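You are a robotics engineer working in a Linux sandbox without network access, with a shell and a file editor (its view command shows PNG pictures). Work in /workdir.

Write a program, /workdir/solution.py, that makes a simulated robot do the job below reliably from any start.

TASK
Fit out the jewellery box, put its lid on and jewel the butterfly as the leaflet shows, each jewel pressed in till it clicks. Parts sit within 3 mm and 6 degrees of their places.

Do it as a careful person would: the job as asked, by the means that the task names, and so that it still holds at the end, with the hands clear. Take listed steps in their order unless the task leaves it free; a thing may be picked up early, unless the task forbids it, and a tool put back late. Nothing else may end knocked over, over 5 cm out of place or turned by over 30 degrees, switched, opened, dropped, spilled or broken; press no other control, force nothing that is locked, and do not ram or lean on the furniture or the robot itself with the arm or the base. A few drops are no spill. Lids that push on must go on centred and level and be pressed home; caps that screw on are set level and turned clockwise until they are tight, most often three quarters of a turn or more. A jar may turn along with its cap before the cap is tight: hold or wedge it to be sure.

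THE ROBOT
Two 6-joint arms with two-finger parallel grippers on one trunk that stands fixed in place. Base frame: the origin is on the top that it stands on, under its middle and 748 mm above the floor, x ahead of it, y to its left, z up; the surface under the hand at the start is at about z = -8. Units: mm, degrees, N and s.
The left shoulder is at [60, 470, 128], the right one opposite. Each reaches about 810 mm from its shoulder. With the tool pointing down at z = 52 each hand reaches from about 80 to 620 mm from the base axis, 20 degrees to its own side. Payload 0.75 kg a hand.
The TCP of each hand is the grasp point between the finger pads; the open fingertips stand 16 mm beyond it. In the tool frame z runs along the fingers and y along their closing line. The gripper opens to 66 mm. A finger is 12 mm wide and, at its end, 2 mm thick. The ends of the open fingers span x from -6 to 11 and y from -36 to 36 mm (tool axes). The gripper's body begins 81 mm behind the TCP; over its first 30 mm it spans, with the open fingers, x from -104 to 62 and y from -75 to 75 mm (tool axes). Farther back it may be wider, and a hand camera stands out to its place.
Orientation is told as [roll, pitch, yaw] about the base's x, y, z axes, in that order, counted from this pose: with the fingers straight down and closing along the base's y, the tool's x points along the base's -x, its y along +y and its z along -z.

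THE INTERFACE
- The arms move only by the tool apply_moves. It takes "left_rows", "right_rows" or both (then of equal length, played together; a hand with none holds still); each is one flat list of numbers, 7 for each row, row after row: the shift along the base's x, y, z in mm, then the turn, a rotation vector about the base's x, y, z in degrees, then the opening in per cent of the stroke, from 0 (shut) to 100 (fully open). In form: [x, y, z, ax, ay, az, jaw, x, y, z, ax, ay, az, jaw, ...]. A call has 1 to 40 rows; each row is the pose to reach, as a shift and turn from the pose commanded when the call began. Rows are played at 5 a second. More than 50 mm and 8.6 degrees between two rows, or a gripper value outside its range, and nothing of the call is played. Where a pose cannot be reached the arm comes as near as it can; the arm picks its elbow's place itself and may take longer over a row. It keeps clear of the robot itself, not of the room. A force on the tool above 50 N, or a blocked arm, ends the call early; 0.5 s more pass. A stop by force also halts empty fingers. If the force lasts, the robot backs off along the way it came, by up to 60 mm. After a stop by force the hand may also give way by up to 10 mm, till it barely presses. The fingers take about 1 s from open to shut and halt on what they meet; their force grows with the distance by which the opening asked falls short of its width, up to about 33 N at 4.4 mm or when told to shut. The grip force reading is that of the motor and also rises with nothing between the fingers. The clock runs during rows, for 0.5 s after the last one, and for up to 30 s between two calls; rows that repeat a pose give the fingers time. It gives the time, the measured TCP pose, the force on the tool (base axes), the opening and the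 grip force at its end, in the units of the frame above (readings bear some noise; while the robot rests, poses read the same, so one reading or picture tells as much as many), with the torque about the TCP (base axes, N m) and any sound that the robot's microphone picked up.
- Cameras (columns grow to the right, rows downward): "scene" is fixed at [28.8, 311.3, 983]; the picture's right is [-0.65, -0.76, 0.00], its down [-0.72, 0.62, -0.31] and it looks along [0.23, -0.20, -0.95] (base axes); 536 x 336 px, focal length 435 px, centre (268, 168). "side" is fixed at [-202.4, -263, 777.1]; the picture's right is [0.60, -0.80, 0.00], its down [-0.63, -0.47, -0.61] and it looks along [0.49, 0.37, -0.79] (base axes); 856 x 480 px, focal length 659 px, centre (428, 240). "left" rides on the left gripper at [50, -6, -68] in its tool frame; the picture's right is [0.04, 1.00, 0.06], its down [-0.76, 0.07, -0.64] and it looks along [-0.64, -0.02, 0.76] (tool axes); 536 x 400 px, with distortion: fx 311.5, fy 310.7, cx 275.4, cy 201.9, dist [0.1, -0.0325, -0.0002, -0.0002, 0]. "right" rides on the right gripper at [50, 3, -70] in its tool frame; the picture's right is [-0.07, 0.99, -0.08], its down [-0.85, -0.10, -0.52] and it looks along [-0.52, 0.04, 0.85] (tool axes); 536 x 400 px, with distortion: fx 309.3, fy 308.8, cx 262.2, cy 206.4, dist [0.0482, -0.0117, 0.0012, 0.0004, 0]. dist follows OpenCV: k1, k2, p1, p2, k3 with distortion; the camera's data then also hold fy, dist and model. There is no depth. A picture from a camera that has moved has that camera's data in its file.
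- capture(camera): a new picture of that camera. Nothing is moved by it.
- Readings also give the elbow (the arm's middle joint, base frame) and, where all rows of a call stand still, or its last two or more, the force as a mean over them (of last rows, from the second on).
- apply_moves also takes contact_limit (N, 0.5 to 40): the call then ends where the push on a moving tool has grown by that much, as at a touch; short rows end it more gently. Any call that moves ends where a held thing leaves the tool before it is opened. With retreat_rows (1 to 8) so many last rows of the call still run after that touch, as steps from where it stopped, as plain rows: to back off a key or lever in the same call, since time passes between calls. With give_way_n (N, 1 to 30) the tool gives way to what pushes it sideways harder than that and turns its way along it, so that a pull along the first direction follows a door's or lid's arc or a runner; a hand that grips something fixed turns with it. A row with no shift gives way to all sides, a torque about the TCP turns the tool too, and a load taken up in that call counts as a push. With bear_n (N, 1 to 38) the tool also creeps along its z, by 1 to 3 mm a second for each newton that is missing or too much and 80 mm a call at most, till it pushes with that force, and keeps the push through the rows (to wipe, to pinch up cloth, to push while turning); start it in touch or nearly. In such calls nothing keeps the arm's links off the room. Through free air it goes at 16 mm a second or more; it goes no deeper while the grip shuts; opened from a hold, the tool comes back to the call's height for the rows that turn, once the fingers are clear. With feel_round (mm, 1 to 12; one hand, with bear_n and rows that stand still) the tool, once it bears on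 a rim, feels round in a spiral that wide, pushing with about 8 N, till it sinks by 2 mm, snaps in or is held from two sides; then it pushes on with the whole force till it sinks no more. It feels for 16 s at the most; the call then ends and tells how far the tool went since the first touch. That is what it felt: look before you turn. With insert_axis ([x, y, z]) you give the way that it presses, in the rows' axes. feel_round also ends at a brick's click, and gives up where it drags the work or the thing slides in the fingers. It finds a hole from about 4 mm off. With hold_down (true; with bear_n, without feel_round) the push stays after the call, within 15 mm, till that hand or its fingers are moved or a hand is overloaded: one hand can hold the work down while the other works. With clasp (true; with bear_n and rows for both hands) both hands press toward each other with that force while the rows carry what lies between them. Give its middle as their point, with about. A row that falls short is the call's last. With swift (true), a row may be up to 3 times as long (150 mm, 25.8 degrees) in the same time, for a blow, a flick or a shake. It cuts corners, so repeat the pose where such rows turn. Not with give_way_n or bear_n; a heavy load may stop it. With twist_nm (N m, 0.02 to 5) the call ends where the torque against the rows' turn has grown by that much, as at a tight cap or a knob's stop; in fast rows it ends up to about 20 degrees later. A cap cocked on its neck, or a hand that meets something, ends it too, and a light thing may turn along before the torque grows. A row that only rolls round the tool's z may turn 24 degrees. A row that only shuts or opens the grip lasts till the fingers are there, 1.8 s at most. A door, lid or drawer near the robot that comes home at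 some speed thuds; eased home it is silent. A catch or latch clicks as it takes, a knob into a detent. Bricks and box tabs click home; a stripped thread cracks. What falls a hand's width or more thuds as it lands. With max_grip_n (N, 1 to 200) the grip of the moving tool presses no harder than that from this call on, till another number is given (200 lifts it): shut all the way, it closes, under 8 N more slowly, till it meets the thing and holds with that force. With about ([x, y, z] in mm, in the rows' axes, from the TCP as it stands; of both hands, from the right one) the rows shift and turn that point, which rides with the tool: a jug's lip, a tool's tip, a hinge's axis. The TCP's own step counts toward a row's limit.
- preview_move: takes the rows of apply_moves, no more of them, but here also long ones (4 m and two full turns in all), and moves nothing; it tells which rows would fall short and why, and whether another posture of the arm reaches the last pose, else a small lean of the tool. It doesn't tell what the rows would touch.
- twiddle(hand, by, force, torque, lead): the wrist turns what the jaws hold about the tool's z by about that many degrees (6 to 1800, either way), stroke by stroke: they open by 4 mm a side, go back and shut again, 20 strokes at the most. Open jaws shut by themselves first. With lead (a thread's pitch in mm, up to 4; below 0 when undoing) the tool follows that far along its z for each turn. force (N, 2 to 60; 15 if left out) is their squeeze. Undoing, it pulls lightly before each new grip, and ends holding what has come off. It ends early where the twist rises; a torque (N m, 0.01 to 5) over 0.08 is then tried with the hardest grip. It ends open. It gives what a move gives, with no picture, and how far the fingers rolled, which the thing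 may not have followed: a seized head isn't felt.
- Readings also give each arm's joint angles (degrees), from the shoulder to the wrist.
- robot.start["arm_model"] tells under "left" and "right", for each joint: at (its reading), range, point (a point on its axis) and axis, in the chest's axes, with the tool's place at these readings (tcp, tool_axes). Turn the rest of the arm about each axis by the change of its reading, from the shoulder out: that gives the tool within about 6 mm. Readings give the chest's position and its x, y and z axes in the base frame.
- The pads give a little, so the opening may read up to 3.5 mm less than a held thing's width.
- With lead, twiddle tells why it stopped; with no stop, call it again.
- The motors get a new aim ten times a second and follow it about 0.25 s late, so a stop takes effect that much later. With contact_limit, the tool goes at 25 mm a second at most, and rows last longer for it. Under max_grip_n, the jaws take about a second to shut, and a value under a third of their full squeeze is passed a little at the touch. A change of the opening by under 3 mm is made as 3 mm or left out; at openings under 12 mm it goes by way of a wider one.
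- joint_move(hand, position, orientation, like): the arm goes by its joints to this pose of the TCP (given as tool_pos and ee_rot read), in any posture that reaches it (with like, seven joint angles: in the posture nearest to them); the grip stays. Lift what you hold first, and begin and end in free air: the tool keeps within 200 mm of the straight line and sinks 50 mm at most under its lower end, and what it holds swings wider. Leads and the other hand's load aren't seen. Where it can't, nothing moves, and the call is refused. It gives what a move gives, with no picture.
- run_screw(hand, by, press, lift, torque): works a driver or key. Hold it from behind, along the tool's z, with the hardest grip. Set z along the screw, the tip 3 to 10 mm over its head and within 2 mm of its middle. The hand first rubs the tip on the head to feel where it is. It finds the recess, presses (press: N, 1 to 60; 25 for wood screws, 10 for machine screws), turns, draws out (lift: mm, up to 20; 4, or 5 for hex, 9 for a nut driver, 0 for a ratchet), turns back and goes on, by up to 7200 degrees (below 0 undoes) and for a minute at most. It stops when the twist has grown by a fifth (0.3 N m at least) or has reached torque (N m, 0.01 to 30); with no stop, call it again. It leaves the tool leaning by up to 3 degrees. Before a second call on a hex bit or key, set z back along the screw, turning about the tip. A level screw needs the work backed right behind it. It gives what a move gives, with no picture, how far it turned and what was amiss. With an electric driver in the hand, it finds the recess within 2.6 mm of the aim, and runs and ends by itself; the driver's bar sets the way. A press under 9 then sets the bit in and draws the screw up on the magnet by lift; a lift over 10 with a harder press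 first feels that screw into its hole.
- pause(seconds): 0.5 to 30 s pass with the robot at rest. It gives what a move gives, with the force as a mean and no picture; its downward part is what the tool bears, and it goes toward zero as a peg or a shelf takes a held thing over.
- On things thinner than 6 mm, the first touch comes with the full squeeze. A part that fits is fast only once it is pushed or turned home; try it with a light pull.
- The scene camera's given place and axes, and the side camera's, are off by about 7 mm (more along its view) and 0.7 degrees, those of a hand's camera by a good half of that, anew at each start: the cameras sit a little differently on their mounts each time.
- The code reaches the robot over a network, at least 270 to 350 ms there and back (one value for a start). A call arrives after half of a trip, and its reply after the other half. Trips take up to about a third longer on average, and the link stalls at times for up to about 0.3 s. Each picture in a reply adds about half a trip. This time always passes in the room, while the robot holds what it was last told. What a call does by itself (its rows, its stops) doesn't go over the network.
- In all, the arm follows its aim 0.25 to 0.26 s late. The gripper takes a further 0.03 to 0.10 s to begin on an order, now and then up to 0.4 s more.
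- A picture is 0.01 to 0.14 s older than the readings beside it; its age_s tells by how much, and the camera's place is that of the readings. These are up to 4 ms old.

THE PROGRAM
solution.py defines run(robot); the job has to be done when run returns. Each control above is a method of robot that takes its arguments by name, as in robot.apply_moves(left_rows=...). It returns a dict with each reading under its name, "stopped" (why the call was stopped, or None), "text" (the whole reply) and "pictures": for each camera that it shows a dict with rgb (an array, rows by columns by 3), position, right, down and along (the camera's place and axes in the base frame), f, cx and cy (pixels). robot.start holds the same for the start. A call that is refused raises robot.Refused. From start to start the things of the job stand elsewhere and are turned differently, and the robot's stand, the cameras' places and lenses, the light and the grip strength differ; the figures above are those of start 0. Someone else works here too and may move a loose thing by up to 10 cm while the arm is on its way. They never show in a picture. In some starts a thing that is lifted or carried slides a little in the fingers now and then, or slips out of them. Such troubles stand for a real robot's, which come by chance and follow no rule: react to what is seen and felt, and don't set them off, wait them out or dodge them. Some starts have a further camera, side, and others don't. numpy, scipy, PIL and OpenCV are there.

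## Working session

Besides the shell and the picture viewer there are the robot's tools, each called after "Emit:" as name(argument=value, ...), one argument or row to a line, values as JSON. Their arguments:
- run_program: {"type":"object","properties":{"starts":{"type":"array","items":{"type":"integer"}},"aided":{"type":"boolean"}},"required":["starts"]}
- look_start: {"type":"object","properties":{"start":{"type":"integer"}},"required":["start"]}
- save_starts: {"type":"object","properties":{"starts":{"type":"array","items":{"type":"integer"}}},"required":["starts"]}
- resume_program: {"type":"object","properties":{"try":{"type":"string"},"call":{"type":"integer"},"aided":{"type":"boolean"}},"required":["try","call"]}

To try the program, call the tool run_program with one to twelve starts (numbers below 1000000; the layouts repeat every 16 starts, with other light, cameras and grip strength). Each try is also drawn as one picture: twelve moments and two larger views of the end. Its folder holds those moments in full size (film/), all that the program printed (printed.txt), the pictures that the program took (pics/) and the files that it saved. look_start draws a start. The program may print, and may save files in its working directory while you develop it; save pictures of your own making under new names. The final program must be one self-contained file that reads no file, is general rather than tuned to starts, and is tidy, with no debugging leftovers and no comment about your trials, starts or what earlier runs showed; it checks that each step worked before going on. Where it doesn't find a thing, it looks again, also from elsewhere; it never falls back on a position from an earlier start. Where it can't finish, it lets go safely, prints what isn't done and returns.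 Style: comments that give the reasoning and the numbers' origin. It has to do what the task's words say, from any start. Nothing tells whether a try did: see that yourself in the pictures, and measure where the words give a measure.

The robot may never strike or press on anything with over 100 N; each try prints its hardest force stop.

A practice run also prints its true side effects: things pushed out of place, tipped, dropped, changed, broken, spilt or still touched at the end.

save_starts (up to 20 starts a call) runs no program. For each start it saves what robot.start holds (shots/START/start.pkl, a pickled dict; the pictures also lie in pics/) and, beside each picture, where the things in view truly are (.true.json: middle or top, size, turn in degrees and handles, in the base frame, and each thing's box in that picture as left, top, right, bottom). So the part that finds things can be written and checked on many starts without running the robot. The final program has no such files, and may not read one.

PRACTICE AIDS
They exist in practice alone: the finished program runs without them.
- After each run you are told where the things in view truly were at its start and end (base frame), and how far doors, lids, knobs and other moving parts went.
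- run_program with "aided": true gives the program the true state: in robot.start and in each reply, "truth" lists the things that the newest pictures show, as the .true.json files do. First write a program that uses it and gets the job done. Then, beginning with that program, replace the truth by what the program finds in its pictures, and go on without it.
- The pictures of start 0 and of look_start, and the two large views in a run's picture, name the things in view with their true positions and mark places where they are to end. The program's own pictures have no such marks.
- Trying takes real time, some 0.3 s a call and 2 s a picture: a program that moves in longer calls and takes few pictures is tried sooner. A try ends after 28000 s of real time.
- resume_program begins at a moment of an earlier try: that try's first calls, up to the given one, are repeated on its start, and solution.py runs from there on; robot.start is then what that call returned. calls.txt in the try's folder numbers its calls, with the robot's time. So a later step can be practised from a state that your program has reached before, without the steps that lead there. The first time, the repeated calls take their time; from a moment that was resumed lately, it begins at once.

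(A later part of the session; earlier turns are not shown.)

View /workdir/runs/047_start641/film.png

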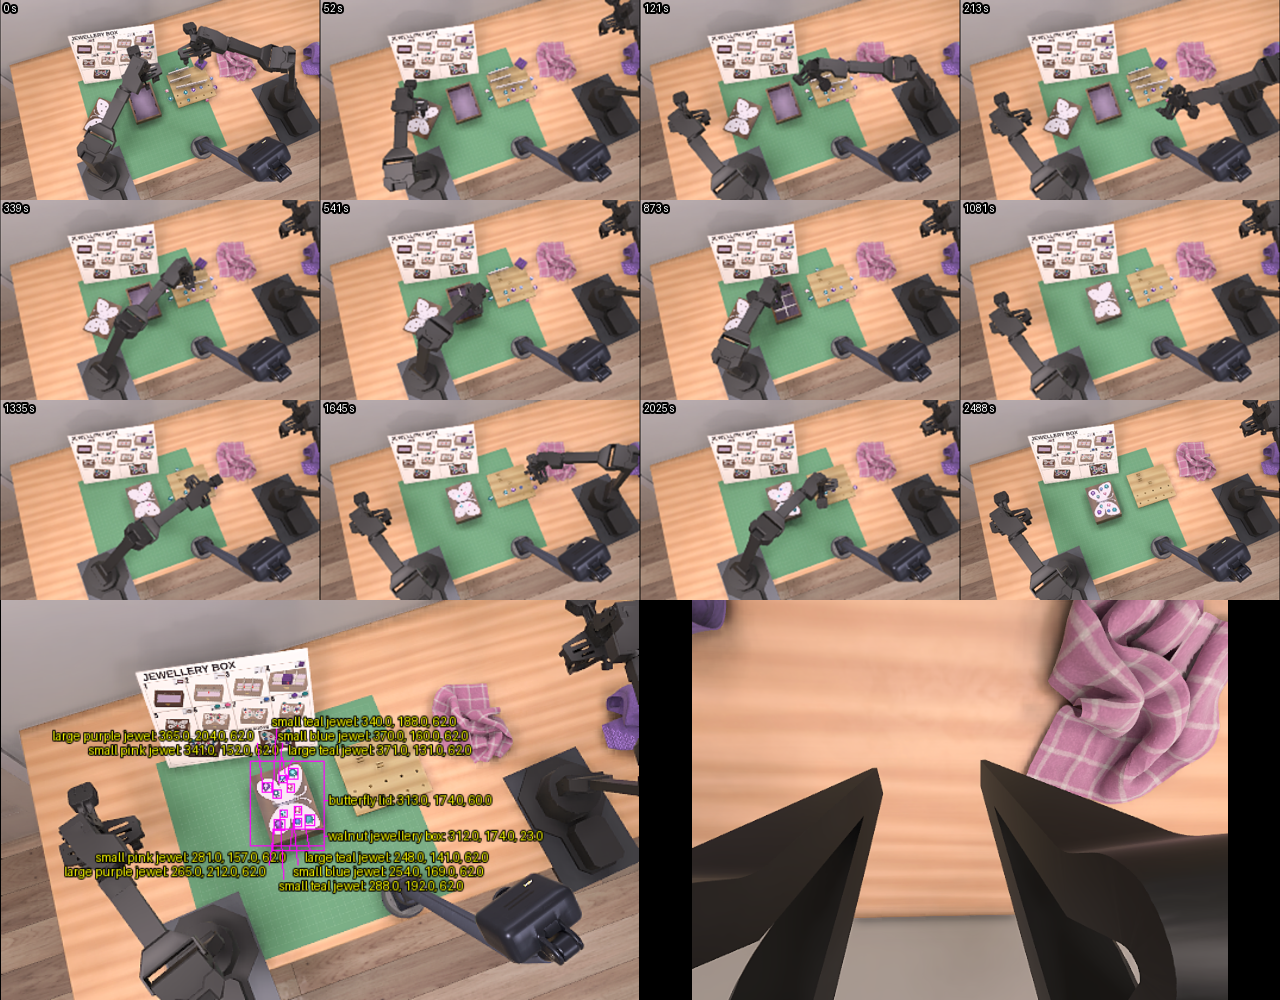

